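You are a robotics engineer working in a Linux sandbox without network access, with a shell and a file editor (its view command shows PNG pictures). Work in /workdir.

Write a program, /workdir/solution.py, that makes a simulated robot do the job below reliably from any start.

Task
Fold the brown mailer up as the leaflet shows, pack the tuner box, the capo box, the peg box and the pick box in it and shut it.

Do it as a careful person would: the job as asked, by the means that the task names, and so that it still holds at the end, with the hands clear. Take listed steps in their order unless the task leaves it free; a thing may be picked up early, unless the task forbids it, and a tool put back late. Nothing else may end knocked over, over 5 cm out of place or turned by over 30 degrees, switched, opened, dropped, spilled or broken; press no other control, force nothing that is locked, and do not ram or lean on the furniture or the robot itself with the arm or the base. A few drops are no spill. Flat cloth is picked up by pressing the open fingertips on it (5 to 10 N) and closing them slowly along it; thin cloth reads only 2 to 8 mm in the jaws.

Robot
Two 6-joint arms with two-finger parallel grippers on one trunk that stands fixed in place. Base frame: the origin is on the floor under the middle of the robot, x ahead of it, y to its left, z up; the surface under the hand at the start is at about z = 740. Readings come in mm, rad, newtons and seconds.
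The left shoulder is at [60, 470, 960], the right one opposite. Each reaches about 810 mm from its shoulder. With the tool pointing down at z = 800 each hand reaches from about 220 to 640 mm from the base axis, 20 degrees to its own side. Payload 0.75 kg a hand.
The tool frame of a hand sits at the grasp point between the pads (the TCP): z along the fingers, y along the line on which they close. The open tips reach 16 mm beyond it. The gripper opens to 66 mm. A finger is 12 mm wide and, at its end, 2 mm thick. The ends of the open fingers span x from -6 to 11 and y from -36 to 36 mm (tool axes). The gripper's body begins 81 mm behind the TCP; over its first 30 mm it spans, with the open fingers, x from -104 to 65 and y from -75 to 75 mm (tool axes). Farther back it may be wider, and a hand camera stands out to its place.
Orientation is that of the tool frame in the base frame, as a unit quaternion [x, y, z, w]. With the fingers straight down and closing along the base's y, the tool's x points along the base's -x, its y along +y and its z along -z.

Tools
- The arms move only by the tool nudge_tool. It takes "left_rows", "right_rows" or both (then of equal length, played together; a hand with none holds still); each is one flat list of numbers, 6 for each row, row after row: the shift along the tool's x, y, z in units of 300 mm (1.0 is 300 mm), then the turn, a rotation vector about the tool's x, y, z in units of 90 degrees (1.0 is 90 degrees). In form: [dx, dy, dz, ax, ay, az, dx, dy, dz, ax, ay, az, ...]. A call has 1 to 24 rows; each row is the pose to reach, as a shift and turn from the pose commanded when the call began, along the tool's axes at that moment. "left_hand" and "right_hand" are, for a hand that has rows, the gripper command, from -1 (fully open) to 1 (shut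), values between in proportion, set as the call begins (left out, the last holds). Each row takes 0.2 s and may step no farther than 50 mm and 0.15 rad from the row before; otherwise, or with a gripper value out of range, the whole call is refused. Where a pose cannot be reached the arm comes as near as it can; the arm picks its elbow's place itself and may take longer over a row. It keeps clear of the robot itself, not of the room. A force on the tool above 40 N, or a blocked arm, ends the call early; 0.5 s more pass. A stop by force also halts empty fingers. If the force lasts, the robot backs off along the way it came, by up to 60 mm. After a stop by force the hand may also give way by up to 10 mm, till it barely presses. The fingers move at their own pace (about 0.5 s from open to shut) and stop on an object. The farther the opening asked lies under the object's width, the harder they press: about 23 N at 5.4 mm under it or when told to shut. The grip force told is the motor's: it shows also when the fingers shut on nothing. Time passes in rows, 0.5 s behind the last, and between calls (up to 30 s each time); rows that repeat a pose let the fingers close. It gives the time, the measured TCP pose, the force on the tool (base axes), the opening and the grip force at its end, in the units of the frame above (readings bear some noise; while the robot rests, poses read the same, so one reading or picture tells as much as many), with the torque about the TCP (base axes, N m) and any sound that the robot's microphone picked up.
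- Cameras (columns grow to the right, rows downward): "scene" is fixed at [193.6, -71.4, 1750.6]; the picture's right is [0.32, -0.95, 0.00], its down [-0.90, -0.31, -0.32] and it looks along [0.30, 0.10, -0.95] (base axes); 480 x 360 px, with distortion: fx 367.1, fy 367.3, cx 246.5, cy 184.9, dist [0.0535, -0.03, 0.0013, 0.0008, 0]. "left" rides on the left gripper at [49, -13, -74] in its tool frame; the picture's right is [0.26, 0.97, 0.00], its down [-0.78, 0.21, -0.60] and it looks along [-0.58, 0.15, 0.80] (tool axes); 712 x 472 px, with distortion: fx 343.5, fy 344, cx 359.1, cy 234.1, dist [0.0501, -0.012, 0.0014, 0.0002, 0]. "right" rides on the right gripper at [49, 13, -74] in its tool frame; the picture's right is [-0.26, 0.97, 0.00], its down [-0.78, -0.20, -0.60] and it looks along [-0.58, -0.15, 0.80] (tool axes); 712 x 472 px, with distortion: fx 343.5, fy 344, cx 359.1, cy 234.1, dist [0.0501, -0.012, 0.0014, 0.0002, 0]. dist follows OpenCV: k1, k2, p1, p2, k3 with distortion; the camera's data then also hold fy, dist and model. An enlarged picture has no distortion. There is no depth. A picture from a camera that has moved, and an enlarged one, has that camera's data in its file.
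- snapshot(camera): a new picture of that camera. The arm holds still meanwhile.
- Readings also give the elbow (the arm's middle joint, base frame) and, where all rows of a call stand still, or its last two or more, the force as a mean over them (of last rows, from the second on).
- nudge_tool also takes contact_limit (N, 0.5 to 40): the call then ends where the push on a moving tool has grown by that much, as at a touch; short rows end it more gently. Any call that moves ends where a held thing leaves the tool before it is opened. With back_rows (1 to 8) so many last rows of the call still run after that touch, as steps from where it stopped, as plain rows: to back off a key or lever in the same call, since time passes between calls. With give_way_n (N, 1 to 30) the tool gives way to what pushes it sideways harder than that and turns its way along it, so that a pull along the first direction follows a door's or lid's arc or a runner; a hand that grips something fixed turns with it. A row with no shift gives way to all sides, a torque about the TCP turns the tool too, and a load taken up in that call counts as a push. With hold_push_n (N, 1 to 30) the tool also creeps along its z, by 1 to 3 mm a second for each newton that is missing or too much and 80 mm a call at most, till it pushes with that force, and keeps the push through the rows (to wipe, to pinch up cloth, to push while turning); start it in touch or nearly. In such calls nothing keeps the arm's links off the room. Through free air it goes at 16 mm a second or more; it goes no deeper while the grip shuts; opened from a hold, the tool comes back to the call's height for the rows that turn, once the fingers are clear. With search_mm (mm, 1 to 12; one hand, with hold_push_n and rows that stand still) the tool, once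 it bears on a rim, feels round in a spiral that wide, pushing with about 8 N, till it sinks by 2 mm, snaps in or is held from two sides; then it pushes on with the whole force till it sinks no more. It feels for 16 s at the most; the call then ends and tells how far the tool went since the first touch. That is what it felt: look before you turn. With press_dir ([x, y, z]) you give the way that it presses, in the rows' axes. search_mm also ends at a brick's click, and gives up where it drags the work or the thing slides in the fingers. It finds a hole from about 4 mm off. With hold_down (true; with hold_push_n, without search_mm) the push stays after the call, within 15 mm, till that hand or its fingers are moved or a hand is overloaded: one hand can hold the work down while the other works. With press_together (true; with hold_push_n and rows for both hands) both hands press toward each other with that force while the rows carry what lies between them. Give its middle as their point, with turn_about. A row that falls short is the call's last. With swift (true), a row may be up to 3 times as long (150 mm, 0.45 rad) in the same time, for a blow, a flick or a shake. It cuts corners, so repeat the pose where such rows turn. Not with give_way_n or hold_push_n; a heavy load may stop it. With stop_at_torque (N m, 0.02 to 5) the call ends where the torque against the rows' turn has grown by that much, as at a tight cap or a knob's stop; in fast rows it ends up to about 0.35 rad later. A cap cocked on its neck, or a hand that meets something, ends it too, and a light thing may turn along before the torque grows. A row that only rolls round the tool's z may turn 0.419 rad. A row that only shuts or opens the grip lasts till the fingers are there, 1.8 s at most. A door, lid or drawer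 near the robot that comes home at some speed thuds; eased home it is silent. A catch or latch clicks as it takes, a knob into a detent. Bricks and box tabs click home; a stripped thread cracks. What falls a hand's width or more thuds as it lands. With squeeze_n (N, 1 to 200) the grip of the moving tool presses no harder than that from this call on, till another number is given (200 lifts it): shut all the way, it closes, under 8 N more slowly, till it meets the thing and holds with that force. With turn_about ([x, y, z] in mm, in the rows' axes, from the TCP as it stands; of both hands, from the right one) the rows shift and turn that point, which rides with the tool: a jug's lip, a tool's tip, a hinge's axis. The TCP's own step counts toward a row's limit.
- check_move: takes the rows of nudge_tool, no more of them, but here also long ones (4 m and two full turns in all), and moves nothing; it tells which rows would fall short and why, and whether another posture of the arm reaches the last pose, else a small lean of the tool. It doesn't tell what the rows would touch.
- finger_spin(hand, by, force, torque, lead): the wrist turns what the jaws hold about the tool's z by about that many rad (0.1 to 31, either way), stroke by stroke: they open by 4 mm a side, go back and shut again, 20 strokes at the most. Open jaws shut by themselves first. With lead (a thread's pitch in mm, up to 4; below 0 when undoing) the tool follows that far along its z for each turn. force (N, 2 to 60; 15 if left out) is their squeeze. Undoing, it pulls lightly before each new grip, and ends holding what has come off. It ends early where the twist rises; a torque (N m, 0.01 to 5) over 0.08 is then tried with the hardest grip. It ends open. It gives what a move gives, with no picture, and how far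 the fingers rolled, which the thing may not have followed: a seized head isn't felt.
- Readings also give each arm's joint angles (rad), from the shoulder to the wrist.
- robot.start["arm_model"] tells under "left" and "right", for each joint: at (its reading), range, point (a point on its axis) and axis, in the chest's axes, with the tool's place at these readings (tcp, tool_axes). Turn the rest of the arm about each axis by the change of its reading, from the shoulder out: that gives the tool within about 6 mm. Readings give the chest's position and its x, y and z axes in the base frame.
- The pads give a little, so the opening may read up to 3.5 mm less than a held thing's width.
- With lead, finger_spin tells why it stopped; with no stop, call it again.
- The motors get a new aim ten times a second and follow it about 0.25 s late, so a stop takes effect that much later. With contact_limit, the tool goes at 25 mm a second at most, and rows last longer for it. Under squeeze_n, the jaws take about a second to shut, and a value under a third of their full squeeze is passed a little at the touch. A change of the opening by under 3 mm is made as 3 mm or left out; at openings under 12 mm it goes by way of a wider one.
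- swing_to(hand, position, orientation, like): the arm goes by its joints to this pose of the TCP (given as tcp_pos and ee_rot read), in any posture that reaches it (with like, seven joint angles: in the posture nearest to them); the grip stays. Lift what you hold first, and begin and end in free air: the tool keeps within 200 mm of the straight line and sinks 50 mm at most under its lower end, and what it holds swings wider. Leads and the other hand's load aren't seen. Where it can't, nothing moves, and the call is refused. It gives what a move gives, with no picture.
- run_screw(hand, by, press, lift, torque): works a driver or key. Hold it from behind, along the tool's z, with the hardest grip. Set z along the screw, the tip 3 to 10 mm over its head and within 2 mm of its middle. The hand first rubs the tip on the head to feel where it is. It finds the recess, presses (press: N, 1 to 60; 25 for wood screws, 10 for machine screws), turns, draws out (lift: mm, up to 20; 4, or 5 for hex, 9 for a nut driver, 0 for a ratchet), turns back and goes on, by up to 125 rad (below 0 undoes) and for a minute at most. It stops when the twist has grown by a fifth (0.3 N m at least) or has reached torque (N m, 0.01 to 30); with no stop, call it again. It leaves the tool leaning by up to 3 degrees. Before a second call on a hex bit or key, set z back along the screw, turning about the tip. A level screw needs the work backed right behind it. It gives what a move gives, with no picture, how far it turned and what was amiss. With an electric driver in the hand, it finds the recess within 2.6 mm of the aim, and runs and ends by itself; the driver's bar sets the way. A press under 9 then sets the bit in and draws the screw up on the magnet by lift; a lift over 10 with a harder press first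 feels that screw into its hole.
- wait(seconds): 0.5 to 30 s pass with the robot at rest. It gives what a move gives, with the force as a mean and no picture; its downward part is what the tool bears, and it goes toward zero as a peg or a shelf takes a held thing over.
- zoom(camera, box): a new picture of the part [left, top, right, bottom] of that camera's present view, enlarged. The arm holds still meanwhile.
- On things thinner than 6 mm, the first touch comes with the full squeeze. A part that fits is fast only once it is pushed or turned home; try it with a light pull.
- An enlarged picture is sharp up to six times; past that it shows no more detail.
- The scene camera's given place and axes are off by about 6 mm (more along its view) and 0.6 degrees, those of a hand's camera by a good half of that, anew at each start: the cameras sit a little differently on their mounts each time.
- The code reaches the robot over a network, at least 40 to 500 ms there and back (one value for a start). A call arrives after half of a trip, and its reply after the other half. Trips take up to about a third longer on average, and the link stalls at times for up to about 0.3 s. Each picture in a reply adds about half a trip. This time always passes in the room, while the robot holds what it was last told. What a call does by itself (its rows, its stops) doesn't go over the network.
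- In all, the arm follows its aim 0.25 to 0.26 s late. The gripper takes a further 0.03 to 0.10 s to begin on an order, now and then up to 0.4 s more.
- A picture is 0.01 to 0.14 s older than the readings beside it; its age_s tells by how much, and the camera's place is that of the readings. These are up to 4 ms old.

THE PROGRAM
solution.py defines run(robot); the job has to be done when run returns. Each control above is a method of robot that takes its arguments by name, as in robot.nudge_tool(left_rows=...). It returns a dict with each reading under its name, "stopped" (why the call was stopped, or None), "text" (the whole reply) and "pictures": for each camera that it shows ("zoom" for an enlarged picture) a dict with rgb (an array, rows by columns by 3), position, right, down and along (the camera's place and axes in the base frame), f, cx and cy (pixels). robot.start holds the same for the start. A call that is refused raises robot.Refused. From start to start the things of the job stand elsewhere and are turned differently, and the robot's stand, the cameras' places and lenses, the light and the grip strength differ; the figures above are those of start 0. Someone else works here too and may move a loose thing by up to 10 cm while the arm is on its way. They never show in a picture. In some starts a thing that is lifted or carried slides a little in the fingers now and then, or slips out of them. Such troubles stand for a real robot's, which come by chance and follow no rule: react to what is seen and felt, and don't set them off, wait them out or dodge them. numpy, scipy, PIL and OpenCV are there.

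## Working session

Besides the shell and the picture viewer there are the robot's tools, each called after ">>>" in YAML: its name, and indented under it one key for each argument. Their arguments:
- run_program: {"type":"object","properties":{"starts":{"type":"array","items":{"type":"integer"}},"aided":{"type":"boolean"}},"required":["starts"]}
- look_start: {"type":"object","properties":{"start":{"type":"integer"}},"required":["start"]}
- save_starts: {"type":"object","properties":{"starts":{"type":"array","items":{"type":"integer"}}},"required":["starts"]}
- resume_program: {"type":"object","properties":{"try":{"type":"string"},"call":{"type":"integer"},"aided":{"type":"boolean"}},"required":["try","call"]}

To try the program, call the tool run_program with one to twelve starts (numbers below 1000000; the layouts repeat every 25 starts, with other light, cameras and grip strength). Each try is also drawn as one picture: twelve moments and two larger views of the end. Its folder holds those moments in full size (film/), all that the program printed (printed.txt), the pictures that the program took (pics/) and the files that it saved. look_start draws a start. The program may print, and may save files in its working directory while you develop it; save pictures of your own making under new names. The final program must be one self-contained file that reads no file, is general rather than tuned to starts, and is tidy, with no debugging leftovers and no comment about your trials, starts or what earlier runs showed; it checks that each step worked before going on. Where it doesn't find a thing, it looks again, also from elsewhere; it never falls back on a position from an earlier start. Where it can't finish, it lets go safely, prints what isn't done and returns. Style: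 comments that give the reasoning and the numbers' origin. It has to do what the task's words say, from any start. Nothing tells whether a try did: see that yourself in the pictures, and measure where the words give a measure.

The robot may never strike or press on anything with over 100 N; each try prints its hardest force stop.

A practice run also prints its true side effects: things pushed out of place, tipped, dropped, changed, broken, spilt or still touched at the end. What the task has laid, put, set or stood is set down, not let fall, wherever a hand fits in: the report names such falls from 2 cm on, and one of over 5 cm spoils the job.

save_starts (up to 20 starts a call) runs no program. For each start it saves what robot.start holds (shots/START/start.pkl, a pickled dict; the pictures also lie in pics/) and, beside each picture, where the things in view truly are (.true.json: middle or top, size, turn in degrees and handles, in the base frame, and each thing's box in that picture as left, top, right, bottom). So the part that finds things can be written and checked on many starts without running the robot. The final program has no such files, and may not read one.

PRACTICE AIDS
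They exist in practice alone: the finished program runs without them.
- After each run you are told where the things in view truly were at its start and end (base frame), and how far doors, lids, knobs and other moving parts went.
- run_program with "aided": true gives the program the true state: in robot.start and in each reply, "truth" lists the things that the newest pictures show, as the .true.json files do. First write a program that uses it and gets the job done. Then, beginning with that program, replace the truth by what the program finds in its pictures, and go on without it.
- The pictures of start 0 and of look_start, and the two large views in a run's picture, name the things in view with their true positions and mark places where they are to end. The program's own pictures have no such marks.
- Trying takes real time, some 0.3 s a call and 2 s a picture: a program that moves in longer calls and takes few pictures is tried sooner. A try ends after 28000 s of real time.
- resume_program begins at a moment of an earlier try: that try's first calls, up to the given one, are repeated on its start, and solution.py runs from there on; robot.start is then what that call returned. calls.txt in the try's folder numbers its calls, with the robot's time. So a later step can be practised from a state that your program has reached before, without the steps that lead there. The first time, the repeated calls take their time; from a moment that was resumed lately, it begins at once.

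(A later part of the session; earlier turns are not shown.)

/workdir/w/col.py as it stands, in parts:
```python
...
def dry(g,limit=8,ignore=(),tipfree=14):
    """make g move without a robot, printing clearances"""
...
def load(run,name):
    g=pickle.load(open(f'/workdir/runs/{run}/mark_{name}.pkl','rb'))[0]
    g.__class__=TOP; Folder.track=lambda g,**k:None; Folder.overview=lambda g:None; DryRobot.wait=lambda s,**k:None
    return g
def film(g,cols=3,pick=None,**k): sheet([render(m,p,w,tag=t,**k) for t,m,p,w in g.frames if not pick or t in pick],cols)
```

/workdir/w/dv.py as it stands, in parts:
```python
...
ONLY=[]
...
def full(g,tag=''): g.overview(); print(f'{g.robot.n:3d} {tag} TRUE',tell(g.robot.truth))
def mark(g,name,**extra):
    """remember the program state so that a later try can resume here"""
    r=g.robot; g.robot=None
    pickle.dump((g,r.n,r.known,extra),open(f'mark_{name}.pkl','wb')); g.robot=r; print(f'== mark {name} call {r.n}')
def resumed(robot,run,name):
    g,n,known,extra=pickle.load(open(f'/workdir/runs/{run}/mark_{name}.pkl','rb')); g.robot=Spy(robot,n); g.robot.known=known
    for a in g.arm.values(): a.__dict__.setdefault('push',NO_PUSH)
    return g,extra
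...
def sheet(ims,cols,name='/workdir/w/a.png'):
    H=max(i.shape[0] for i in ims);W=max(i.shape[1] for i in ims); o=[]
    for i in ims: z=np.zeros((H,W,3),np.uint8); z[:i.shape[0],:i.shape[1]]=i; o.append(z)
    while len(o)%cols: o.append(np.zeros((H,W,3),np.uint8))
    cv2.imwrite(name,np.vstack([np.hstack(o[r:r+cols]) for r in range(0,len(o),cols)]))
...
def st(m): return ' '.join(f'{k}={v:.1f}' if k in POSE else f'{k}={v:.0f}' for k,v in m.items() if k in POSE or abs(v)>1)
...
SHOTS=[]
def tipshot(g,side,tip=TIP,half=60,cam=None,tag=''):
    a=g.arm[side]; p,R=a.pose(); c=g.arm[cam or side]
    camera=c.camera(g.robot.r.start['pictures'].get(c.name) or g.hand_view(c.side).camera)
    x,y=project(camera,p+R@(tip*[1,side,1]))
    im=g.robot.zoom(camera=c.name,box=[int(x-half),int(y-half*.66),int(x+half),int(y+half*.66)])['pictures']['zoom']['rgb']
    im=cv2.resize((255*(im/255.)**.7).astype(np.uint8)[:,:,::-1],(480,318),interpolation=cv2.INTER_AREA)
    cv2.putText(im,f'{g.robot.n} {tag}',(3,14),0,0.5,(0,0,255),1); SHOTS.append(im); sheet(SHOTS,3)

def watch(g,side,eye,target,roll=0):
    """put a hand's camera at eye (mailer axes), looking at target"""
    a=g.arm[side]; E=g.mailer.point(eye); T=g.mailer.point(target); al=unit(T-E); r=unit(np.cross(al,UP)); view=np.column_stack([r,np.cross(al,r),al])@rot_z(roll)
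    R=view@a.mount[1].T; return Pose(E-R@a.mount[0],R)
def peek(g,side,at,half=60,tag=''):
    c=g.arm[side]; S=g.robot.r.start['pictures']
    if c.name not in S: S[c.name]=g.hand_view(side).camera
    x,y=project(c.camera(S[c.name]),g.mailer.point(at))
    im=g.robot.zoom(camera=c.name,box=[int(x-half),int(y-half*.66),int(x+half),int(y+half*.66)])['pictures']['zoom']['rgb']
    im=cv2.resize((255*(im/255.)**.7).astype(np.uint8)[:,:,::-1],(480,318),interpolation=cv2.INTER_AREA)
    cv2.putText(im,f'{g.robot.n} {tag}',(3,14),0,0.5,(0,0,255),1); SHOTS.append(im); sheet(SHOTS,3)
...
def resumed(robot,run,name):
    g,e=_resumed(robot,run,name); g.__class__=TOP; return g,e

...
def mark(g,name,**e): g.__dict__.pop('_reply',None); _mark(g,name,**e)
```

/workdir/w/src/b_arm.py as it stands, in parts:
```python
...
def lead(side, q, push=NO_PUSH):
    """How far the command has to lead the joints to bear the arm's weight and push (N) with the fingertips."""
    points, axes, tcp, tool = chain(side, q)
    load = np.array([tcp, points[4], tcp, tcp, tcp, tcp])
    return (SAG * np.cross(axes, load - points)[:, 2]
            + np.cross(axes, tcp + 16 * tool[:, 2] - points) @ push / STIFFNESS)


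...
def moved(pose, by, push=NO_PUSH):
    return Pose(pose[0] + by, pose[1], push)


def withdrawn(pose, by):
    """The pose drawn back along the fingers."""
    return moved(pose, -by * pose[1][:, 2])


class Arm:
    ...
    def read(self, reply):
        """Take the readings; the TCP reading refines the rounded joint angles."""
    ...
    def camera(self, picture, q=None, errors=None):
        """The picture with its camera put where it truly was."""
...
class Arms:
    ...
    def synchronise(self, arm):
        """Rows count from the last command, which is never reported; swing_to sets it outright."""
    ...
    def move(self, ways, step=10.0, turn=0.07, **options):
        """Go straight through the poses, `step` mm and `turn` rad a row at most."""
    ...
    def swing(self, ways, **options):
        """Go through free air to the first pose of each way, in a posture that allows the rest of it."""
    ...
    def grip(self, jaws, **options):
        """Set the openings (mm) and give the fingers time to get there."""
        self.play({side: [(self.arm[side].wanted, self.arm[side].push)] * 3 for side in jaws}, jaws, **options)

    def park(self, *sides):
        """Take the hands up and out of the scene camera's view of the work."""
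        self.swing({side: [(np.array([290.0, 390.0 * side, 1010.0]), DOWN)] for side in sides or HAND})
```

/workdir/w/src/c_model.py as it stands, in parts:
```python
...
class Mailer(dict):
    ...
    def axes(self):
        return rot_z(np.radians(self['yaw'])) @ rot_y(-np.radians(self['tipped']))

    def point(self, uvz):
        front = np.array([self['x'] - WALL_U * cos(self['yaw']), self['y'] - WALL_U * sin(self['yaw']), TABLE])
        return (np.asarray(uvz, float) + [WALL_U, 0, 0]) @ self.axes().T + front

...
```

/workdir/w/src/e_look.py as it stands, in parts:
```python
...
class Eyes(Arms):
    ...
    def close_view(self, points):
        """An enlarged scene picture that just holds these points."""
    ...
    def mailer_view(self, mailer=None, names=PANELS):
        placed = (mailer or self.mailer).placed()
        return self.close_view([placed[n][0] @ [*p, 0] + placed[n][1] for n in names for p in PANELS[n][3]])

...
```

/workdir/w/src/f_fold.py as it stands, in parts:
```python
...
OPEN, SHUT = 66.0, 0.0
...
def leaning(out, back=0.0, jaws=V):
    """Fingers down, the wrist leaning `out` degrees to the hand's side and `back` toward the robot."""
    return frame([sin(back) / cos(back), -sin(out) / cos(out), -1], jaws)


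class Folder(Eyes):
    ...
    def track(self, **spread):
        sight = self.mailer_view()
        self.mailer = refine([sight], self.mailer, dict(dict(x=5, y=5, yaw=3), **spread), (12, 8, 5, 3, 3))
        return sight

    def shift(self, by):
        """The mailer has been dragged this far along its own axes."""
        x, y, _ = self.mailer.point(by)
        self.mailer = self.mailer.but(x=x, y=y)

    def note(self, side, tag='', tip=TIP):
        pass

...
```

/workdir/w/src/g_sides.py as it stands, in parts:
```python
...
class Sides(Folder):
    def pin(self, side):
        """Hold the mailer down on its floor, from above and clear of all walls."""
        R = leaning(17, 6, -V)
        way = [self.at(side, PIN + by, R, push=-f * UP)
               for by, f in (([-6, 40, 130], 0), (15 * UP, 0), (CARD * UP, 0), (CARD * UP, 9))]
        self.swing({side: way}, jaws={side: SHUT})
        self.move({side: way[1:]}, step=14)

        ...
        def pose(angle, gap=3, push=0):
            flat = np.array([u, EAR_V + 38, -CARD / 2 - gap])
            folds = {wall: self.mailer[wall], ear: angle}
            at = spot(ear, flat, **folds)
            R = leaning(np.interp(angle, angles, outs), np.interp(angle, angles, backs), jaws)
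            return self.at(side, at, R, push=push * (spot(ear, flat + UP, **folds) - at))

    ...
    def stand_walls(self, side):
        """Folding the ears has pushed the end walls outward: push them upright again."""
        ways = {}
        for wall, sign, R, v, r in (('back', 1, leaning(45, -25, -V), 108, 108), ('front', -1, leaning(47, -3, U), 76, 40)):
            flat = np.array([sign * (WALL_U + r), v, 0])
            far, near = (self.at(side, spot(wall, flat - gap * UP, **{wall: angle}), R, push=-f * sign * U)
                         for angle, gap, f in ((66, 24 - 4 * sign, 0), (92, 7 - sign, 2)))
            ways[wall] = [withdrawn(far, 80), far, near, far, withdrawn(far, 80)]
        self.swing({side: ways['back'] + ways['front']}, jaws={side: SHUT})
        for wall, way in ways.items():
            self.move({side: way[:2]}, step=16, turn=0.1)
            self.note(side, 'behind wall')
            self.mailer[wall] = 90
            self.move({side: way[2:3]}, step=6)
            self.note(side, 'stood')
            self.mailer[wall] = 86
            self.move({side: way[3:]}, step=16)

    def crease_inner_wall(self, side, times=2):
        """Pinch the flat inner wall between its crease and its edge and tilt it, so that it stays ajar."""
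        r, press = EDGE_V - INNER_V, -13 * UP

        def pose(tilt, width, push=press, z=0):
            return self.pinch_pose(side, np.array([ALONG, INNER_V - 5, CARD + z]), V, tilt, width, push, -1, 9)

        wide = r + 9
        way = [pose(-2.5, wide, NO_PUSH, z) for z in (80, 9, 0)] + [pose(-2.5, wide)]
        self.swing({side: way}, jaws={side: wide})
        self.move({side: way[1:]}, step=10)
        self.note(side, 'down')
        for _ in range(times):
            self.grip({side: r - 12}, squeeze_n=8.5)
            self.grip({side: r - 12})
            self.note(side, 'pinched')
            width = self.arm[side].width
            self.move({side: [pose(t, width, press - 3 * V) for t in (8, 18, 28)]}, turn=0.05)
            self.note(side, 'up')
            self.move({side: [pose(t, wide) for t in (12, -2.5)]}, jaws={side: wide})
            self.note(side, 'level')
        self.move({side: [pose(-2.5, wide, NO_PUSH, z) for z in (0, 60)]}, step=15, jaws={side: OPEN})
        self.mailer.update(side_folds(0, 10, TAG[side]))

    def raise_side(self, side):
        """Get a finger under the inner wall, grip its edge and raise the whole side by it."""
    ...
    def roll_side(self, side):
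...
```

View /workdir/runs/049_start12/film.png

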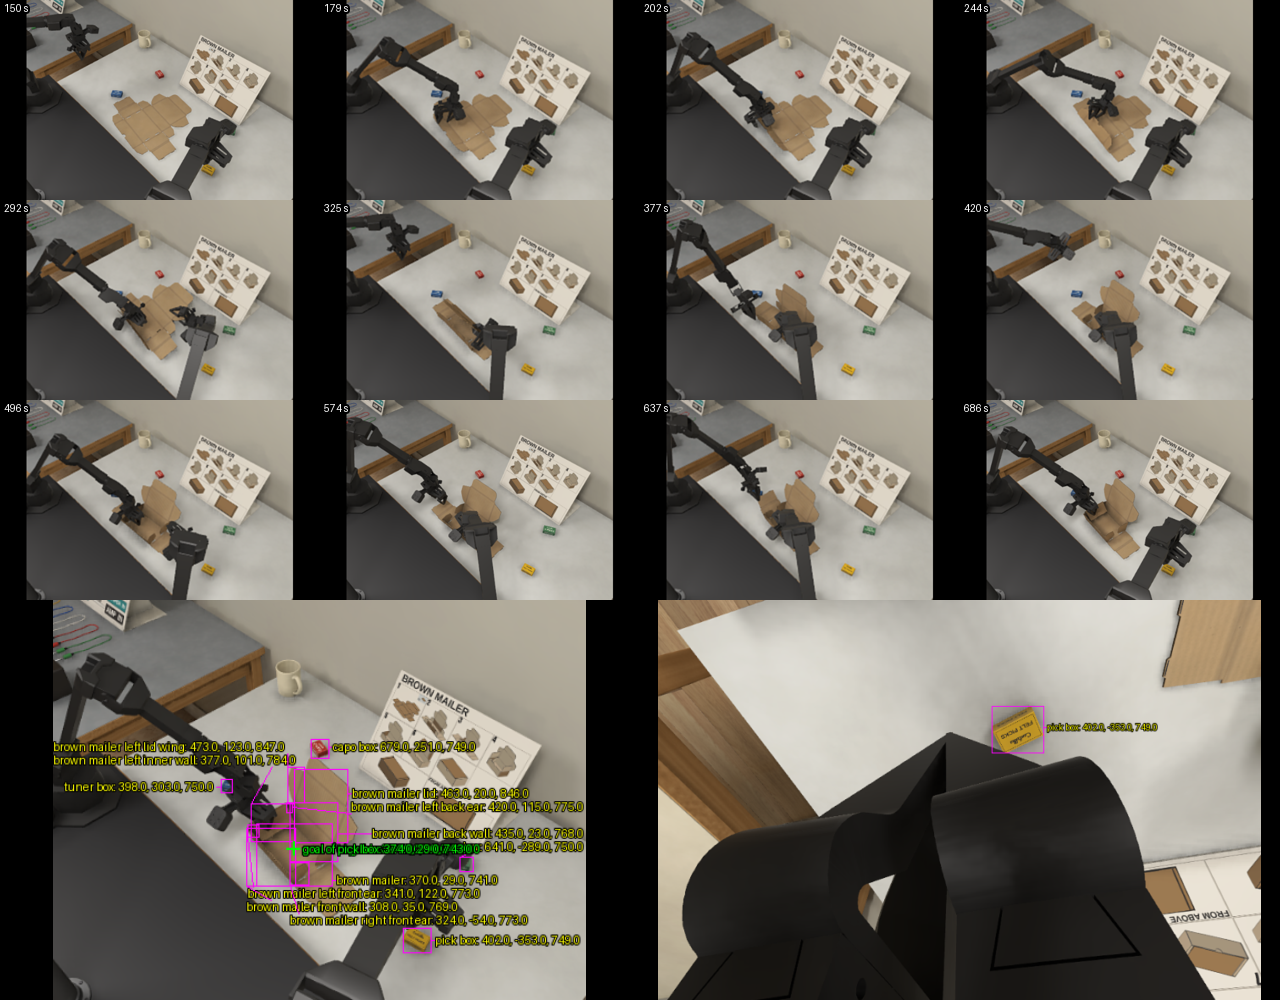

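```bash
cd /workdir; sed -n 186,198p runs/049_start12/calls.txt | cut -c1-160; ls runs/049_start12/pics | sed -n 1,200p | tr '\n' ' ' | cut -c1-1500; cat w/mo.py
```

```text
186 568.2 s nudge_tool
187 571.0 s nudge_tool
188 573.9 s nudge_tool
189 574.3 s snapshot
190 578.2 s nudge_tool
191 581.9 s nudge_tool
192 584.6 s nudge_tool
193 588.1 s nudge_tool
194 591.6 s nudge_tool
195 597.3 s nudge_tool
196 600.2 s nudge_tool
197 603.3 s nudge_tool
198 603.7 s snapshot
171_scene.json 171_scene.png 193_zoom.json 193_zoom.png 216_zoom.json 216_zoom.png 234_scene.json 234_scene.png 243_scene.json 243_scene.png 259_scene.json 259_scene.png 
#!/usr/bin/env python3
# usage: mo.py cols scale files...  -> w/a.png
import cv2,numpy as np,sys,os
cols=int(sys.argv[1]);sc=float(sys.argv[2]);fs=sys.argv[3:]
ims=[cv2.imread(f) for f in fs]
H=max(i.shape[0] for i in ims)
ims=[cv2.resize(i,None,fx=sc*H/i.shape[0],fy=sc*H/i.shape[0],interpolation=cv2.INTER_AREA if sc*H/i.shape[0]<1 else cv2.INTER_CUBIC) for i in ims]
W=max(i.shape[1] for i in ims);H=max(i.shape[0] for i in ims)
o=[]
for i,f in zip(ims,fs):
    z=np.zeros((H,W,3),np.uint8); z[:i.shape[0],:i.shape[1]]=i
    cv2.putText(z,os.path.basename(f)[:-4],(3,14),0,0.5,(0,0,255),1); o.append(z)
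while len(o)%cols: o.append(np.zeros((H,W,3),np.uint8))
cv2.imwrite('/workdir/w/a.png',np.vstack([np.hstack(o[r:r+cols]) for r in range(0,len(o),cols)]))
```

```bash
cd /workdir/w; cat > t1.py <<'E'
from col import *
g=dry(load('049_start12','creased'),ignore=('floor','table'),tipfree=12,limit=25); print(st(g.mailer))
g.stand_walls(LEFT)
film(g,cols=2,az=120,el=25,size=(520,420))
E
python3 t1.py
```

```text
x=356.4 y=21.0 yaw=2.5 front=66 back=65 frontearL=89 backearL=89 frontearR=89 backearR=89 topL=2 innerL=8
stand_walls:82 n=26 Lf+/wingL:-4@4 Lf-/wingL:4@4 Rf+/frontearR:7@0 Rcam/backearR:15@0 Rf+/backearR:15@0 Rbar/frontearR:15@0  q4=0.02 
stand_walls:84 n=7 Lf+/wingL:-2@6 Lf-/wingL:1@6 Rf+/frontearR:7@0 Rcam/backearR:15@0 Rf+/backearR:15@0 Rbar/frontearR:15@0   
stand_walls:87 n=11 Lf-/wingL:-6@10 Lf+/wingL:-4@10 Rf+/frontearR:7@0 Rcam/wingR:12@0 Rcam/lid:12@0 Rbar/frontearR:15@0   
stand_walls:90 n=10 Lf-/wingL:-1@0 Lf+/wingL:1@0 Rf+/frontearR:7@0 Rf+/backearR:15@0 Rbar/frontearR:15@0 Rcam/wingR:16@0   
stand_walls:84 n=22 Lf+/front:1@21 Lf+/frontearL:1@21 Lbar/deck:3@21 Rf+/frontearR:7@0 Rf+/backearR:15@0 Rbar/frontearR:15@0   
stand_walls:87 n=7 Lf+/frontearL:-6@6 Lf+/front:-6@6 Rf+/front:3@0 Rf-/front:6@0 Lf-/front:6@6 Lf-/frontearL:6@6   
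stand_walls:90 n=9 Lf+/front:-2@0 Lf+/frontearL:-2@0 Lbar/deck:3@2 Rf+/front:6@0 Rf+/frontearR:8@0 Rf-/front:9@0   
```

```bash
cd /workdir/w; python3 - <<'E'
import re
s=open('src/g_sides.py').read()
s=s.replace("""((66, 24 - 4 * sign, 0), (92, 7 - sign, 2)))
            ways[wall] = [withdrawn(far, 80), far, near, far, withdrawn(far, 80)]""","""((66, 26 - 2 * sign, 0), (93, 3, 3)))
            ways[wall] = [withdrawn(far, 105 + 25 * sign), far, near, far, withdrawn(far, 80)]""")
s=s.replace("""self.move({side: [pose(-2.5, wide, NO_PUSH, z) for z in (0, 60)]}, step=15, jaws={side: OPEN})""","""off = [pose(-2.5, wide, NO_PUSH, z) for z in (0, 50)]
        self.move({side: off + [moved(off[1], self.mailer.axes() @ [0, 50 * side, 60])]}, step=20, jaws={side: OPEN})""")
open('src/g_sides.py','w').write(s)
E
cat > t1.py <<'E'
from col import *
g=dry(load('049_start12','ears'),ignore=('floor','table'),tipfree=12,limit=25); print(st(g.mailer))
g.mailer.update(back=66,front=72)
g.pin(RIGHT); g.crease_inner_wall(LEFT);g.stand_walls(LEFT); g.raise_side(LEFT)
E
python3 t1.py | sed 's/ R[a-z+-]*\/[a-zA-Z]*:[-0-9]*@[0-9]*//g'
```

```text
x=356.4 y=21.0 yaw=2.5 front=66 back=65 frontearL=89 backearL=89 frontearR=89 backearR=89
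pin:34 n=30    
pin:35 n=12   
crease_inner_wall:101 n=29   
crease_inner_wall:102 n=12   
crease_inner_wall:105 n=3   
crease_inner_wall:106 n=3   
crease_inner_wall:109 n=12 Lf+/frontearL:-5@11 Lf+/backearL:5@11 Lbar/frontearL:6@11 Lf+/outerL:11@11   
crease_inner_wall:111 n=8 Lf+/frontearL:-8@0 Lf+/backearL:4@0 Lf+/outerL:7@0 Lbar/frontearL:7@0   
crease_inner_wall:105 n=3   
crease_inner_wall:106 n=3   
crease_inner_wall:109 n=12 Lf+/frontearL:-5@11 Lf+/backearL:5@11 Lbar/frontearL:6@11 Lf+/outerL:11@11   
crease_inner_wall:111 n=8 Lf+/frontearL:-8@0 Lf+/backearL:4@0 Lf+/outerL:7@0 Lbar/frontearL:7@0   
crease_inner_wall:114 n=10   
stand_walls:82 n=29  q4=0.04 
stand_walls:84 n=10 Lf+/wingL:4@9 Lf-/wingL:5@9   
stand_walls:87 n=12 Lf+/wingL:-7@11 Lf-/wingL:-6@10   
stand_walls:90 n=11 Lf-/wingL:-7@0 Lf+/wingL:-4@0   
stand_walls:84 n=22 Lbar/deck:3@21 Lf+/front:5@21 Lf+/frontearL:5@21   
stand_walls:87 n=8 Lf+/frontearL:-7@6 Lf+/front:-6@6 Lf-/front:0@7 Lf-/frontearL:0@7   
stand_walls:90 n=9 Lf+/front:-6@0 Lf+/frontearL:-5@0 Lbar/deck:3@2   
raise_side:127 n=24  q4=0.05 
raise_side:128 n=8   
raise_side:131 n=7   
raise_side:136 n=5 Lf+/innerL:6@2 Lf-/innerL:8@0   
raise_side:139 n=3 Lf+/innerL:-3@0 Lf-/innerL:2@0   
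raise_side:143 n=3 Lf-/innerL:-1@0 Lf+/innerL:12@0   
raise_side:143 n=5 Lf-/innerL:3@2 Lf+/innerL:13@2   
raise_side:143 n=5 Lf-/innerL:3@2 Lf+/innerL:13@2   
raise_side:143 n=3 Lf-/innerL:4@0 Ldummy/flap:13@2 Lf+/innerL:14@0   
raise_side:147 n=10   
raise_side:148 n=3   
raise_side:149 n=4   
```

```bash
cd /workdir; sed -i 's/((66, 26 - 2 \* sign, 0), (93, 3, 3))/((66, 28 + 3 * sign, 0), (93, 3, 3))/' w/src/g_sides.py; cat > solution.py <<'E'
import sys
sys.path.insert(0,'/workdir/w')
from col import *
def run(robot):
    g,_=resumed(robot,'049_start12','creased')
    ONLY[:]='front back frontearL backearL innerL outerL topL'.split()
    g.move({LEFT:[moved(g.arm[LEFT].aim(),np.array([0,50,60.]))]},step=20)
    g.stand_walls(LEFT); full(g); mark(g,'stood')
    g.raise_side(LEFT); full(g); mark(g,'raised')
    g.roll_side(LEFT); full(g); mark(g,'rolled')
E
```

```text
(no output)
```

>>> resume_program:
  try: "runs/049_start12"
  call: 189
  aided: true

```text
start 12: the program ran to its end; ended at 700 s after 48 calls; force stops 0; side effects: none; picture: runs/050_start12/film.png
truly, at the start (base frame, mm): brown mailer middle [364.0, 46.0, 741.0], turned -64.0 degrees; tuner box middle [396.0, 298.0, 750.0], turned -52.0 degrees; brown mailer inside top [368.0, 48.0, 743.0], turned -64.0 degrees; capo box middle [679.0, 251.0, 749.0], turned -105.0 degrees; peg box middle [641.0, -289.0, 750.0], turned -62.0 degrees; pick box middle [402.0, -353.0, 749.0], turned -76.0 degrees; brown mailer right front ear middle [339.0, -92.0, 741.0], turned to -0.0 degrees (shut 90.0, open 0.0); brown mailer right inner wall middle [444.0, -120.0, 741.0], turned to 0.0 degrees (shut 90.0, open 0.0); brown mailer right wall top middle [431.0, -92.0,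 741.0], turned to 0.0 degrees (shut 90.0, open 0.0); brown mailer right outer wall middle [417.0, -64.0, 741.0], turned to -0.0 degrees (shut 90.0, open 0.0); brown mailer right back ear middle [488.0, -21.0, 741.0], turned to 0.0 degrees (shut 90.0, open 0.0); brown mailer left outer wall middle [311.0, 156.0, 741.0], turned to -0.0 degrees (shut 90.0, open 0.0); brown mailer left wall top middle [297.0, 185.0, 741.0], turned to 0.0 degrees (shut 90.0, open 0.0); brown mailer front wall middle [289.0, 10.0, 741.0], turned to 0.0 degrees (shut 90.0, open 0.0); brown mailer left back ear middle [389.0, 185.0, 741.0], turned to 0.0 degrees (shut 90.0, open 0.0); brown mailer left front ear middle [240.0, 114.0, 741.0], turned to -0.0 degrees (shut 90.0, open 0.0)
truly, at the end (base frame, mm): brown mailer middle [347.0, 26.0, 741.0], turned -88.0 degrees; tuner box middle [400.0, 304.0, 750.0], turned -62.0 degrees; brown mailer inside top [351.0, 26.0, 743.0], turned -88.0 degrees; capo box middle [679.0, 251.0, 749.0], turned -105.0 degrees; peg box middle [641.0, -289.0, 750.0], turned -62.0 degrees; pick box middle [402.0, -353.0, 749.0], turned -76.0 degrees; brown mailer left inner wall middle [343.0, 129.0, 807.0], turned to 41.0 degrees (shut 90.0, open 0.0); brown mailer left wall top middle [342.0, 154.0, 789.0], turned to 56.2 degrees (shut 90.0, open 0.0); brown mailer left lid wing middle [414.0, 131.0, 852.0], turned to 1.2 degrees (shut 90.0, open 0.0); brown mailer left front ear middle [310.0, 115.0, 771.0], turned to 88.8 degrees (shut 90.0, open 0.0); brown mailer left outer wall middle [343.0, 137.0, 764.0], turned to 51.0 degrees (shut 90.0, open 0.0); brown mailer left back ear middle [379.0, 118.0, 772.0], turned to 87.5 degrees (shut 90.0, open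 0.0); brown mailer lid middle [417.0, 28.0, 851.0], turned to 0.4 degrees (shut 90.0, open 0.0); brown mailer front wall middle [289.0, 24.0, 770.0], turned to 85.3 degrees (shut 90.0, open 0.0); brown mailer back wall middle [406.0, 28.0, 770.0], turned to 82.0 degrees (shut 90.0, open 0.0); brown mailer tuck flap middle [428.0, 28.0, 929.0], turned to 0.0 degrees (shut 90.0, open 0.0)
truly, parts that move: brown mailer right front ear turns from 90 (shut) to 0 (open) degrees: -0 at the start, -5.9 to 163.6 on the way, 96.5 at the end; brown mailer right inner wall turns from 90 (shut) to 0 (open) degrees: 0 at the start, -0.1 to 0 on the way, -0.1 at the end; brown mailer right wall top turns from 90 (shut) to 0 (open) degrees: 0 at the start, 0 to 0 on the way, -0 at the end; brown mailer right outer wall turns from 90 (shut) to 0 (open) degrees: -0 at the start, -0 to 1 on the way, 0.9 at the end; brown mailer right back ear turns from 90 (shut) to 0 (open) degrees: 0 at the start, -10.8 to 154.8 on the way, 90.9 at the end; brown mailer left outer wall turns from 90 (shut) to 0 (open) degrees: -0 at the start, -0.2 to 90.5 on the way, 51 at the end; brown mailer left wall top turns from 90 (shut) to 0 (open) degrees: 0 at the start, -0.4 to 95.4 on the way, 56.2 at the end; brown mailer front wall turns from 90 (shut) to 0 (open) degrees: 0 at the start, 0 to 92.4 on the way, 85.3 at the end
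nL=12 @362,31,-1
== mark raised call 214
217 behind l tip [ -5.1 210.7  43.4] lag [ 2.1 -0.7  1.6] F [-3.  1. -1.] w 58.1 sq 0.1 back=85 bEL=87 front=85 fEL=91 inL=12 outL=38 @362,31,-1
218 roll l tip [ -3.8 145.   86.5] lag [ 0.2  4.8 -1.6] F [-1.  1. -1.] w 58.0 sq 0.0 back=84 bEL=87 front=85 fEL=91 inL=16 outL=58 topL=3 @362,31,-1
219 roll l tip [ -4.6 129.7  99.5] lag [ 1.6  4.5 -0.7] F [ 0. -0. -2.] w 58.0 sq 0.1 back=84 bEL=87 front=85 fEL=91 inL=17 outL=63 topL=4 @362,31,-1
220 roll l tip [ -5.6  98.8 106.8] lag [ 2.6  3.6 -0.6] F [-2.  2. -2.] w 58.0 sq 0.0 back=84 bEL=87 front=85 fEL=91 inL=19 outL=77 topL=5 @362,31,-1
221 roll l tip [ -6.   73.3 103.2] lag [3.  2.4 1.1] F [-2.  2.  1.] w 57.8 sq 0.1 back=84 bEL=90 front=85 fEL=91 inL=20 outL=90 topL=7 @362,31,-1
222 roll l tip [-6.5 60.6 94.7] lag [3.5 0.7 1.9] F [-3.  4.  1.] w 58.1 sq 0.2 back=84 bEL=90 front=85 fEL=91 inL=32 outL=90 topL=15 @362,31,-1
223 roll l tip [-7.1 52.4 84.7] lag [4.1 0.6 2.1] F [-5.  4.  2.] w 58.1 sq 0.3 back=84 bEL=90 front=85 fEL=91 inL=36 outL=90 topL=28 @362,31,-1
224 roll l tip [-7.5 46.6 71. ] lag [4.5 0.7 2.7] F [-4.  3.  2.] w 58.2 sq 0.1 back=84 bEL=90 front=85 fEL=91 inL=39 outL=90 topL=44 @362,31,-1
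225 pinch l tip [-7.4 46.4 59.3] lag [4.4 1.2 2.6] F [-2.  1.  2.] w 51.4 sq 0.3 back=84 bEL=89 front=85 fEL=91 inL=40 outL=90 topL=59 @362,31,-1
226 pinch l tip [-5.5 51.6 46.5] lag [ 2.5 -1.4  2.9] F [-2.  1.  3.] w 45.6 sq 0.4 back=84 bEL=89 front=85 fEL=91 inL=40 outL=89 topL=79 @362,31,-1
227 pinch l tip [-3.8 59.5 34.8] lag [ 0.8 -3.2  3.1] F [-2.  1.  1.] w 37.9 sq 0.9 back=85 bEL=89 front=85 fEL=90 inL=44 outL=88 topL=94 @362,31,-1
231 pinch l tip [-3.  70.4 23.9] lag [ 0.  -6.1  3.4] F [-0.  1. -1.] w 28.3 sq 2.0 back=85 bEL=89 front=85 fEL=89 inL=57 outL=89 topL=95 @362,38,-1
232 pinch l tip [-1.6 77.2 21.9] lag [-1.4 -4.  -1.6] F [-3.  3.  2.] w 21.7 sq 7.5 back=85 bEL=89 front=85 fEL=89 inL=68 outL=89 topL=94 @364,37,-1
234 shut l tip [-0.5 86.7 21.5] lag [-2.5  3.3 -7.5] F [-4.  7.  6.] w 20.3 sq 18.2 back=85 bEL=89 front=85 fEL=90 inL=75 outL=89 topL=88 @366,36,-1
235 opened l tip [-0.9 86.  20.4] lag [-2.1  4.  -6.4] F [0. 1. 3.] w 40.5 sq 0.1 back=85 bEL=89 front=85 fEL=89 inL=64 outL=88 topL=86 @366,38,-1
236 off l tip [-15.2  89.5  97.3] lag [0.2 0.5 2.7] F [ 0. -2. -3.] w 39.8 sq 0.0 back=82 bEL=88 front=85 fEL=89 inL=41 outL=51 topL=56 @347,26,2
237  TRUE back=82 bEL=88 front=85 fEL=89 inL=41 outL=51 topL=56 @347,26,2
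== mark rolled call 237
```

```bash
cd /workdir; cat > solution.py <<'E'
import sys
sys.path.insert(0,'/workdir/w')
from col import *
def run(robot):
    g,_=resumed(robot,'050_start12','raised'); g.robot.n=232
    ONLY[:]='front back frontearL backearL innerL outerL topL'.split()
    for a in g.arm.values(): a.read(robot.start); a.wanted=a.q; a.push=NO_PUSH; a.command=a.q+lead(a.side,a.q)
    for a in g.arm.values(): g.synchronise(a)
    side=LEFT; R=leaning(-1,9,-V); g.shift(5*V)
    g.note(side,'start')
    g.move({side:[g.at(side,(ALONG,80,20),R)]},jaws={side:34}); g.note(side,'open')
    g.move({side:[g.at(side,(ALONG,80,8),R)]},step=4); g.note(side,'low')
    for w in (24,20,16,10,0):
        g.move({side:[g.at(side,(ALONG,94-(max(w,8)+2)/2,8),R)]},step=4,jaws={side:w}); g.note(side,'w%d'%w)
    g.robot.wait(seconds=2); g.note(side,'wait')
    tipshot(g,side,half=120)
    mark(g,'pinched')
E
```

```text
(no output)
```

>>> resume_program:
  try: "runs/050_start12"
  call: 232
  aided: true

```text
start 12: the program crashed; ended at 706 s after 10 calls; force stops 0; side effects: starter box left side is still touched; starter box left inner is still touched; picture: runs/051_start12/film.png
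truly, at the start (base frame, mm): brown mailer middle [364.0, 46.0, 741.0], turned -64.0 degrees; tuner box middle [396.0, 298.0, 750.0], turned -52.0 degrees; brown mailer inside top [368.0, 48.0, 743.0], turned -64.0 degrees; capo box middle [679.0, 251.0, 749.0], turned -105.0 degrees; peg box middle [641.0, -289.0, 750.0], turned -62.0 degrees; pick box middle [402.0, -353.0, 749.0], turned -76.0 degrees; brown mailer right front ear middle [339.0, -92.0, 741.0], turned to -0.0 degrees (shut 90.0, open 0.0); brown mailer right inner wall middle [444.0, -120.0, 741.0], turned to 0.0 degrees (shut 90.0, open 0.0); brown mailer right wall top middle [431.0, -92.0, 741.0], turned to 0.0 degrees (shut 90.0, open 0.0); brown mailer right outer wall middle [417.0, -64.0, 741.0], turned to -0.0 degrees (shut 90.0, open 0.0); brown mailer right back ear middle [488.0, -21.0, 741.0], turned to 0.0 degrees (shut 90.0, open 0.0); brown mailer left outer wall middle [311.0, 156.0, 741.0], turned to -0.0 degrees (shut 90.0, open 0.0); brown mailer left wall top middle [297.0, 185.0, 741.0], turned to 0.0 degrees (shut 90.0, open 0.0); brown mailer front wall middle [289.0, 10.0, 741.0], turned to 0.0 degrees (shut 90.0, open 0.0); brown mailer left back ear middle [389.0, 185.0, 741.0], turned to 0.0 degrees (shut 90.0, open 0.0); brown mailer left front ear middle [240.0, 114.0, 741.0], turned to -0.0 degrees (shut 90.0, open 0.0)
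truly, at the end (base frame, mm): brown mailer middle [369.0, 39.0, 742.0], turned -88.0 degrees; tuner box middle [400.0, 304.0, 750.0], turned -62.0 degrees; brown mailer inside top [373.0, 39.0, 743.0], turned -88.0 degrees; capo box middle [679.0, 251.0, 749.0], turned -105.0 degrees; peg box middle [641.0, -289.0, 750.0], turned -62.0 degrees; pick box middle [402.0, -353.0, 749.0], turned -76.0 degrees; brown mailer left front ear middle [333.0, 128.0, 771.0], turned to 89.5 degrees (shut 90.0, open 0.0); brown mailer left outer wall middle [366.0, 132.0, 770.0], turned to 89.8 degrees (shut 90.0, open 0.0); brown mailer left inner wall middle [367.0, 125.0, 773.0], turned to 109.1 degrees (shut 90.0, open 0.0); brown mailer left wall top middle [366.0, 129.0, 800.0], turned to 69.4 degrees (shut 90.0, open 0.0); brown mailer left back ear middle [400.0, 129.0, 771.0], turned to 89.5 degrees (shut 90.0, open 0.0); brown mailer front wall middle [311.0, 37.0, 770.0], turned to 85.3 degrees (shut 90.0, open 0.0); brown mailer back wall middle [427.0, 40.0, 770.0], turned to 84.9 degrees (shut 90.0, open 0.0); brown mailer left lid wing middle [431.0, 143.0, 853.0], turned to 1.3 degrees (shut 90.0, open 0.0); brown mailer lid middle [434.0, 40.0, 852.0], turned to 0.5 degrees (shut 90.0, open 0.0); brown mailer right front ear middle [338.0, -50.0, 771.0], turned to 95.9 degrees (shut 90.0, open 0.0)
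truly, parts that move: brown mailer right front ear turns from 90 (shut) to 0 (open) degrees: -0 at the start, -0 to 96.5 on the way, 95.9 at the end; brown mailer right inner wall turns from 90 (shut) to 0 (open) degrees: 0 at the start, -0.1 to 0 on the way, -0.1 at the end; brown mailer right wall top turns from 90 (shut) to 0 (open) degrees: 0 at the start, 0 to 0 on the way, 0 at the end; brown mailer right outer wall turns from 90 (shut) to 0 (open) degrees: -0 at the start, -0 to 1 on the way, 0.9 at the end; brown mailer right back ear turns from 90 (shut) to 0 (open) degrees: 0 at the start, 0 to 91.4 on the way, 91.2 at the end; brown mailer left outer wall turns from 90 (shut) to 0 (open) degrees: -0 at the start, -0 to 90.5 on the way, 89.8 at the end; brown mailer left wall top turns from 90 (shut) to 0 (open) degrees: 0 at the start, -0.2 to 95.4 on the way, 69.4 at the end; brown mailer front wall turns from 90 (shut) to 0 (open) degrees: 0 at the start, 0 to 92.4 on the way, 85.3 at the end
234 start l tip [-1.7 83.2 22.1] lag [ 0.2 -0.4 -0.3] F [-2.  3. -0.] w 21.7 sq 7.4 back=85 bEL=89 front=85 fEL=89 inL=68 outL=89 topL=94 @364,38,-1
235 open l tip [-3.  80.3 21. ] lag [-0.  -0.3 -1. ] F [-0.  0.  1.] w 34.0 sq 0.7 back=85 bEL=89 front=85 fEL=89 inL=58 outL=88 topL=91 @364,40,-1
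236 low l tip [-4.3 81.3  7. ] lag [ 1.3 -1.3  1. ] F [-3.  4. -0.] w 34.2 sq 0.8 back=85 bEL=89 front=85 fEL=89 inL=60 outL=89 topL=95 @364,42,-1
237 w24 l tip [-2.9 81.   6.7] lag [-0.1  0.   1.3] F [ 2. -2. -0.] w 25.8 sq 5.0 back=85 bEL=89 front=85 fEL=89 inL=72 outL=89 topL=91 @368,38,1
238 w20 l tip [-2.7 81.2  6.9] lag [-0.3  1.8  1.1] F [ 4. -7. -0.] w 21.7 sq 6.2 back=85 bEL=89 front=85 fEL=89 inL=85 outL=89 topL=82 @369,36,1
239 w16 l tip [-2.7 82.9  7.1] lag [-0.3  2.1  0.9] F [ 5. -7.  0.] w 17.6 sq 6.1 back=85 bEL=89 front=85 fEL=89 inL=96 outL=89 topL=75 @369,36,2
  !! call 240 STOP stopped in row 3 (left hand): the held thing left the tool; the commanded pose is now the measured one
Traceback (most recent call last):
  File "solution.py", line 14, in run
    g.move({side:[g.at(side,(ALONG,94-(max(w,8)+2)/2,8),R)]},step=4,jaws={side:w}); g.note(side,'w%d'%w)
    ~~~~~~^^^^^^^^^^^^^^^^^^^^^^^^^^^^^^^^^^^^^^^^^^^^^^^^^^^^^^^^^^^^^^^^^^^^^^^^
  File "/workdir/w/src/b_arm.py", line 267, in move
    self.play({side: path[1:] for side, path in paths.items()}, **options)
    ~~~~~~~~~^^^^^^^^^^^^^^^^^^^^^^^^^^^^^^^^^^^^^^^^^^^^^^^^^^^^^^^^^^^^^
  File "/workdir/w/src/b_arm.py", line 253, in play
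    raise Trouble('the move was stopped: ' + stopped)
a_geom.Trouble: the move was stopped: stopped in row 3 (left hand): the held thing left the tool; the commanded pose is now the measured one
```

```bash
cd /workdir; cat >> w/dv.py <<'E'
def rejoin(robot,run,name,n,**state):
    """program state of a mark, arms as they now are"""
    g,_=resumed(robot,run,name); g.robot.n=n; g.mailer.update(state)
    for a in g.arm.values(): a.read(robot.start); a.wanted=a.q; a.push=NO_PUSH; a.command=a.q+lead(a.side,a.q)
    for a in g.arm.values(): g.synchronise(a)
    return g
E
cat > solution.py <<'E'
import sys
sys.path.insert(0,'/workdir/w')
from col import *
def run(robot):
    print(robot.start['text'][:900]); print([k for k in robot.start])
    g=rejoin(robot,'050_start12','raised',240)
    ONLY[:]='front back frontearL backearL innerL outerL topL'.split()
    side=LEFT; R=leaning(-1,9,-V); g.shift(5*V+5*U)
    g.note(side,'start')
    g.grip({side:0}); g.note(side,'shut')
    g.grip({side:24}); g.note(side,'open')
    g.robot.wait(seconds=2); g.note(side,'wait')
    p=g.arm[side].aim()
    g.move({side:[moved(p,80*UP)]},step=10); g.note(side,'up'); mark(g,'up')
    g.move({side:[g.at(side,(ALONG,90,75),R)]},step=10,jaws={side:0})
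    for f in (0,5,10,15):
        g.move({side:[g.at(side,(ALONG,90,62),R,push=-f*UP)]},step=4); g.note(side,'press%d'%f)
    g.move({side:[g.at(side,(ALONG,90,62),R),g.at(side,(ALONG,90,90),R)]},step=10); g.note(side,'off')
    g.park(); s=g.mailer_view(); sheet([s.camera['rgb'][:,:,::-1]],1); full(g); mark(g,'done')
E
```

```text
(no output)
```

>>> resume_program:
  try: "runs/051_start12"
  call: 240
  aided: true

```text
start 12: the program ran to its end; ended at 736 s after 16 calls; force stops 0; side effects: none; picture: runs/052_start12/film.png
truly, at the start (base frame, mm): brown mailer middle [364.0, 46.0, 741.0], turned -64.0 degrees; tuner box middle [396.0, 298.0, 750.0], turned -52.0 degrees; brown mailer inside top [368.0, 48.0, 743.0], turned -64.0 degrees; capo box middle [679.0, 251.0, 749.0], turned -105.0 degrees; peg box middle [641.0, -289.0, 750.0], turned -62.0 degrees; pick box middle [402.0, -353.0, 749.0], turned -76.0 degrees; brown mailer right front ear middle [339.0, -92.0, 741.0], turned to -0.0 degrees (shut 90.0, open 0.0); brown mailer right inner wall middle [444.0, -120.0, 741.0], turned to 0.0 degrees (shut 90.0, open 0.0); brown mailer right wall top middle [431.0, -92.0, 741.0], turned to 0.0 degrees (shut 90.0, open 0.0); brown mailer right outer wall middle [417.0, -64.0, 741.0], turned to -0.0 degrees (shut 90.0, open 0.0); brown mailer right back ear middle [488.0, -21.0, 741.0], turned to 0.0 degrees (shut 90.0, open 0.0); brown mailer left outer wall middle [311.0, 156.0, 741.0], turned to -0.0 degrees (shut 90.0, open 0.0); brown mailer left wall top middle [297.0, 185.0, 741.0], turned to 0.0 degrees (shut 90.0, open 0.0); brown mailer front wall middle [289.0, 10.0, 741.0], turned to 0.0 degrees (shut 90.0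, open 0.0); brown mailer left back ear middle [389.0, 185.0, 741.0], turned to 0.0 degrees (shut 90.0, open 0.0); brown mailer left front ear middle [240.0, 114.0, 741.0], turned to -0.0 degrees (shut 90.0, open 0.0)
truly, at the end (base frame, mm): brown mailer middle [369.0, 38.0, 741.0], turned -88.0 degrees; tuner box middle [400.0, 304.0, 750.0], turned -62.0 degrees; brown mailer inside top [373.0, 38.0, 743.0], turned -88.0 degrees; capo box middle [679.0, 251.0, 749.0], turned -105.0 degrees; peg box middle [641.0, -289.0, 750.0], turned -62.0 degrees; pick box middle [402.0, -353.0, 749.0], turned -76.0 degrees; brown mailer left lid wing middle [431.0, 143.0, 853.0], turned to 1.2 degrees (shut 90.0, open 0.0); brown mailer left wall top middle [366.0, 128.0, 800.0], turned to 69.8 degrees (shut 90.0, open 0.0); brown mailer left front ear middle [333.0, 127.0, 771.0], turned to 89.5 degrees (shut 90.0, open 0.0); brown mailer left outer wall middle [366.0, 131.0, 770.0], turned to 89.8 degrees (shut 90.0, open 0.0); brown mailer left inner wall middle [367.0, 124.0, 773.0], turned to 108.5 degrees (shut 90.0, open 0.0); brown mailer left back ear middle [400.0, 129.0, 771.0], turned to 89.5 degrees (shut 90.0, open 0.0); brown mailer right inner wall middle [374.0, -147.0, 742.0], turned to -0.1 degrees (shut 90.0, open 0.0); brown mailer tuck flap middle [440.0, 40.0, 931.0], turned to 0.0 degrees (shut 90.0, open 0.0); brown mailer right wall top middle [374.0, -116.0, 742.0], turned to -0.0 degrees (shut 90.0, open 0.0); brown mailer right lid wing middle [437.0, -63.0, 853.0], turned to -1.0 degrees (shut 90.0, open 0.0)
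truly, parts that move: brown mailer right front ear turns from 90 (shut) to 0 (open) degrees: -0 at the start, -0 to 96.2 on the way, 95.8 at the end; brown mailer right inner wall turns from 90 (shut) to 0 (open) degrees: 0 at the start, -0.1 to 0 on the way, -0.1 at the end; brown mailer right wall top turns from 90 (shut) to 0 (open) degrees: 0 at the start, 0 to 0 on the way, -0 at the end; brown mailer right outer wall turns from 90 (shut) to 0 (open) degrees: -0 at the start, -0 to -0 on the way, -0 at the end; brown mailer right back ear turns from 90 (shut) to 0 (open) degrees: 0 at the start, 0 to 91.1 on the way, 90.8 at the end; brown mailer left outer wall turns from 90 (shut) to 0 (open) degrees: -0 at the start, -0 to 90 on the way, 89.8 at the end; brown mailer left wall top turns from 90 (shut) to 0 (open) degrees: 0 at the start, 0 to 94.7 on the way, 69.8 at the end; brown mailer front wall turns from 90 (shut) to 0 (open) degrees: 0 at the start, 0 to 85.4 on the way, 85.3 at the end
ght_ft_torque: [-0.04, 0.12, 0.02]
right_width: 0.0
right_grip_force: 16.6
right_joint angles: [0.325, -0.374, 0.0, 2.115, -0.03, 1.398, 0.335]
right_elbow: [9.0, -486.8, 1261.0]
left joints allow a turn about the tool's z of: [0.873, -5.061]
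chest position: [-0.0, 0.1, 960.1]
chest axes: [[1.0, 0.0, 0.0], [0.0, 1.0, 0.0], [0.0, 0.0, 1.0]]
stops so far: 1, the hardest at 40 N
stopped in row 3 (left hand): the held thing left the tool; the commanded pose is now the measured on
['stopped', 'text', 't', 'left_tcp_pos', 'left_ee_rot', 'left_wrist_force', 'left_ft_torque', 'left_width', 'left_grip_force', 'left_joint angles', 'left_elbow', 'right_tcp_pos', 'right_ee_rot', 'right_wrist_force', 'right_ft_torque', 'right_width', 'right_grip_force', 'right_joint angles', 'right_elbow', "left joints allow a turn about the tool's z of", 'chest position', 'chest axes', 'stops so far', 'stopped in row 3 (left hand)', 'truth', 'pictures', 'arm_model']
242 start l tip [-7.6 88.7  7.1] lag [ 0.5 -0.6 -0. ] F [-2.  3.  0.] w 10.6 sq 2.3 back=85 front=85 fEL=90 inL=109 outL=90 topL=70 @369,39,2
243 shut l tip [-7.6 88.3  7.1] lag [ 0.5 -0.2 -0.1] F [ 1. -1.  0.] w 8.5 sq 15.1 back=85 front=85 fEL=90 inL=110 outL=90 topL=70 @369,37,2
244 open l tip [-6.8 88.6  7.4] lag [-0.3 -0.5 -0.4] F [ 1. -3. -1.] w 23.5 sq 0.0 back=85 front=85 fEL=90 inL=109 outL=90 topL=70 @369,38,2
245 wait l tip [-6.8 88.6  7.4] lag [-0.3 -0.5 -0.4] F [ 1. -3. -1.] w 23.5 sq 0.0 back=85 front=85 fEL=90 inL=109 outL=90 topL=70 @369,38,2
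246 up l tip [-7.5 89.2 84.5] lag [ 0.4 -1.1  2.5] F [ 1. -2. -0.] w 23.5 sq 0.1 back=85 front=85 fEL=90 inL=109 outL=90 topL=70 @369,38,2
== mark up call 246
248 press0 l tip [-3.7 90.  63.3] lag [ 0.7 -0.  -1.3] F [ 0.  1. -1.] w 0.0 sq 16.8 back=85 front=85 fEL=90 inL=109 outL=90 topL=70 @369,38,2
249 press5 l tip [-4.  90.8 62.6] lag [ 1.  -0.8 -0.6] F [0. 1. 5.] w 0.0 sq 16.5 back=85 front=85 fEL=90 inL=109 outL=90 topL=70 @369,38,2 z742 tilt1
250 press10 l tip [-4.1 91.5 62.3] lag [ 1.1 -1.5 -0.3] F [-0.  1. 12.] w 0.0 sq 17.4 back=85 front=85 fEL=90 inL=108 outL=90 topL=70 @369,38,2 z744 tilt1
251 press15 l tip [-4.1 91.8 61.9] lag [ 1.1 -1.8  0.1] F [ 0. -1. 20.] w 0.0 sq 16.5 back=85 front=85 fEL=90 inL=108 outL=90 topL=70 @369,38,2 z744 tilt2
252 off l tip [-3.4 91.6 87.6] lag [ 0.4 -1.6  2.4] F [ 1. -1. -2.] w 0.0 sq 16.8 back=85 front=85 fEL=90 inL=108 outL=90 topL=70 @369,38,2
256  TRUE bEL=90 fEL=90 inL=108 outL=90 topL=70 @369,38,2
== mark done call 256
```

```bash
cd /workdir; python3 - <<'E'
import json,glob
f=sorted(glob.glob('shots/12/pics/*scene*.true.json')+glob.glob('shots/12/*scene*.true.json'))
print(f)
T=json.load(open(f[0]))
T=T if isinstance(T,list) else T.get('things',T)
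for t in T:
    if 'left' in t['name'] or t['name'] in('brown mailer','brown mailer front wall','brown mailer back wall','brown mailer lid','brown mailer tuck flap','brown mailer inside'): print({k:v for k,v in t.items() if k!='box'})
E
cat > solution.py <<'E'
import sys
sys.path.insert(0,'/workdir/w')
from col import *
def run(robot):
    g,_=resumed(robot,'052_start12','done')
    g.track(x=15,y=15,yaw=5); print(st(g.mailer))
    g.swing({RIGHT:[watch(g,RIGHT,(-15,-70,150),(0,85,10))]},jaws={RIGHT:66})
    peek(g,RIGHT,(0,86,25),half=130); peek(g,RIGHT,(-29,86,4),half=50); peek(g,RIGHT,(29,86,4),half=50)
    s=g.close_view([g.mailer.point((u,v,0)) for u in(-55,55) for v in (-110,-70)]); SHOTS.append(s.camera['rgb'][:,:,::-1].copy()); sheet(SHOTS,2)
    print([t for t in g.robot.truth if 'left inner' in t['name']])
E
```

```text
['shots/12/pics/000_scene.true.json']
{'name': 'brown mailer', 'centre': [364.0, 46.0, 741.0], 'size': [186.0, 111.0, 3.0], 'yaw': -64.0, 'tilt': 0, 'foot_top_z': [740.0, 743.0]}
{'name': 'brown mailer inside', 'top': [368.0, 48.0, 743.0], 'size': [142.0, 84.0], 'yaw': -64.0}
{'name': 'brown mailer left outer wall', 'centre': [311.0, 156.0, 741.0], 'moves': 'turns', 'axis': [0.9, 0.43, 0.0], 'pivot': [323.0, 130.0, 741.0], 'now': -0.0, 'shut_open': [90.0, 0.0]}
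{'name': 'brown mailer left wall top', 'centre': [297.0, 185.0, 741.0], 'moves': 'turns', 'axis': [0.9, 0.43, 0.0], 'pivot': [299.0, 182.0, 741.0], 'now': 0.0, 'shut_open': [90.0, 0.0]}
{'name': 'brown mailer front wall', 'centre': [289.0, 10.0, 741.0], 'moves': 'turns', 'axis': [-0.43, 0.9, 0.0], 'pivot': [314.0, 22.0, 741.0], 'now': 0.0, 'shut_open': [90.0, 0.0]}
{'name': 'brown mailer left back ear', 'centre': [389.0, 185.0, 741.0], 'handles': [[377.0, 201.0, 741.0]], 'moves': 'turns', 'axis': [0.9, 0.43, 0.0], 'pivot': [401.0, 164.0, 741.0], 'now': 0.0, 'shut_open': [90.0, 0.0]}
{'name': 'brown mailer left front ear', 'centre': [240.0, 114.0, 741.0], 'handles': [[235.0, 132.0, 741.0]], 'moves': 'turns', 'axis': [0.9, 0.43, 0.0], 'pivot': [249.0, 91.0, 741.0], 'now': -0.0, 'shut_open': [90.0, 0.0]}
```

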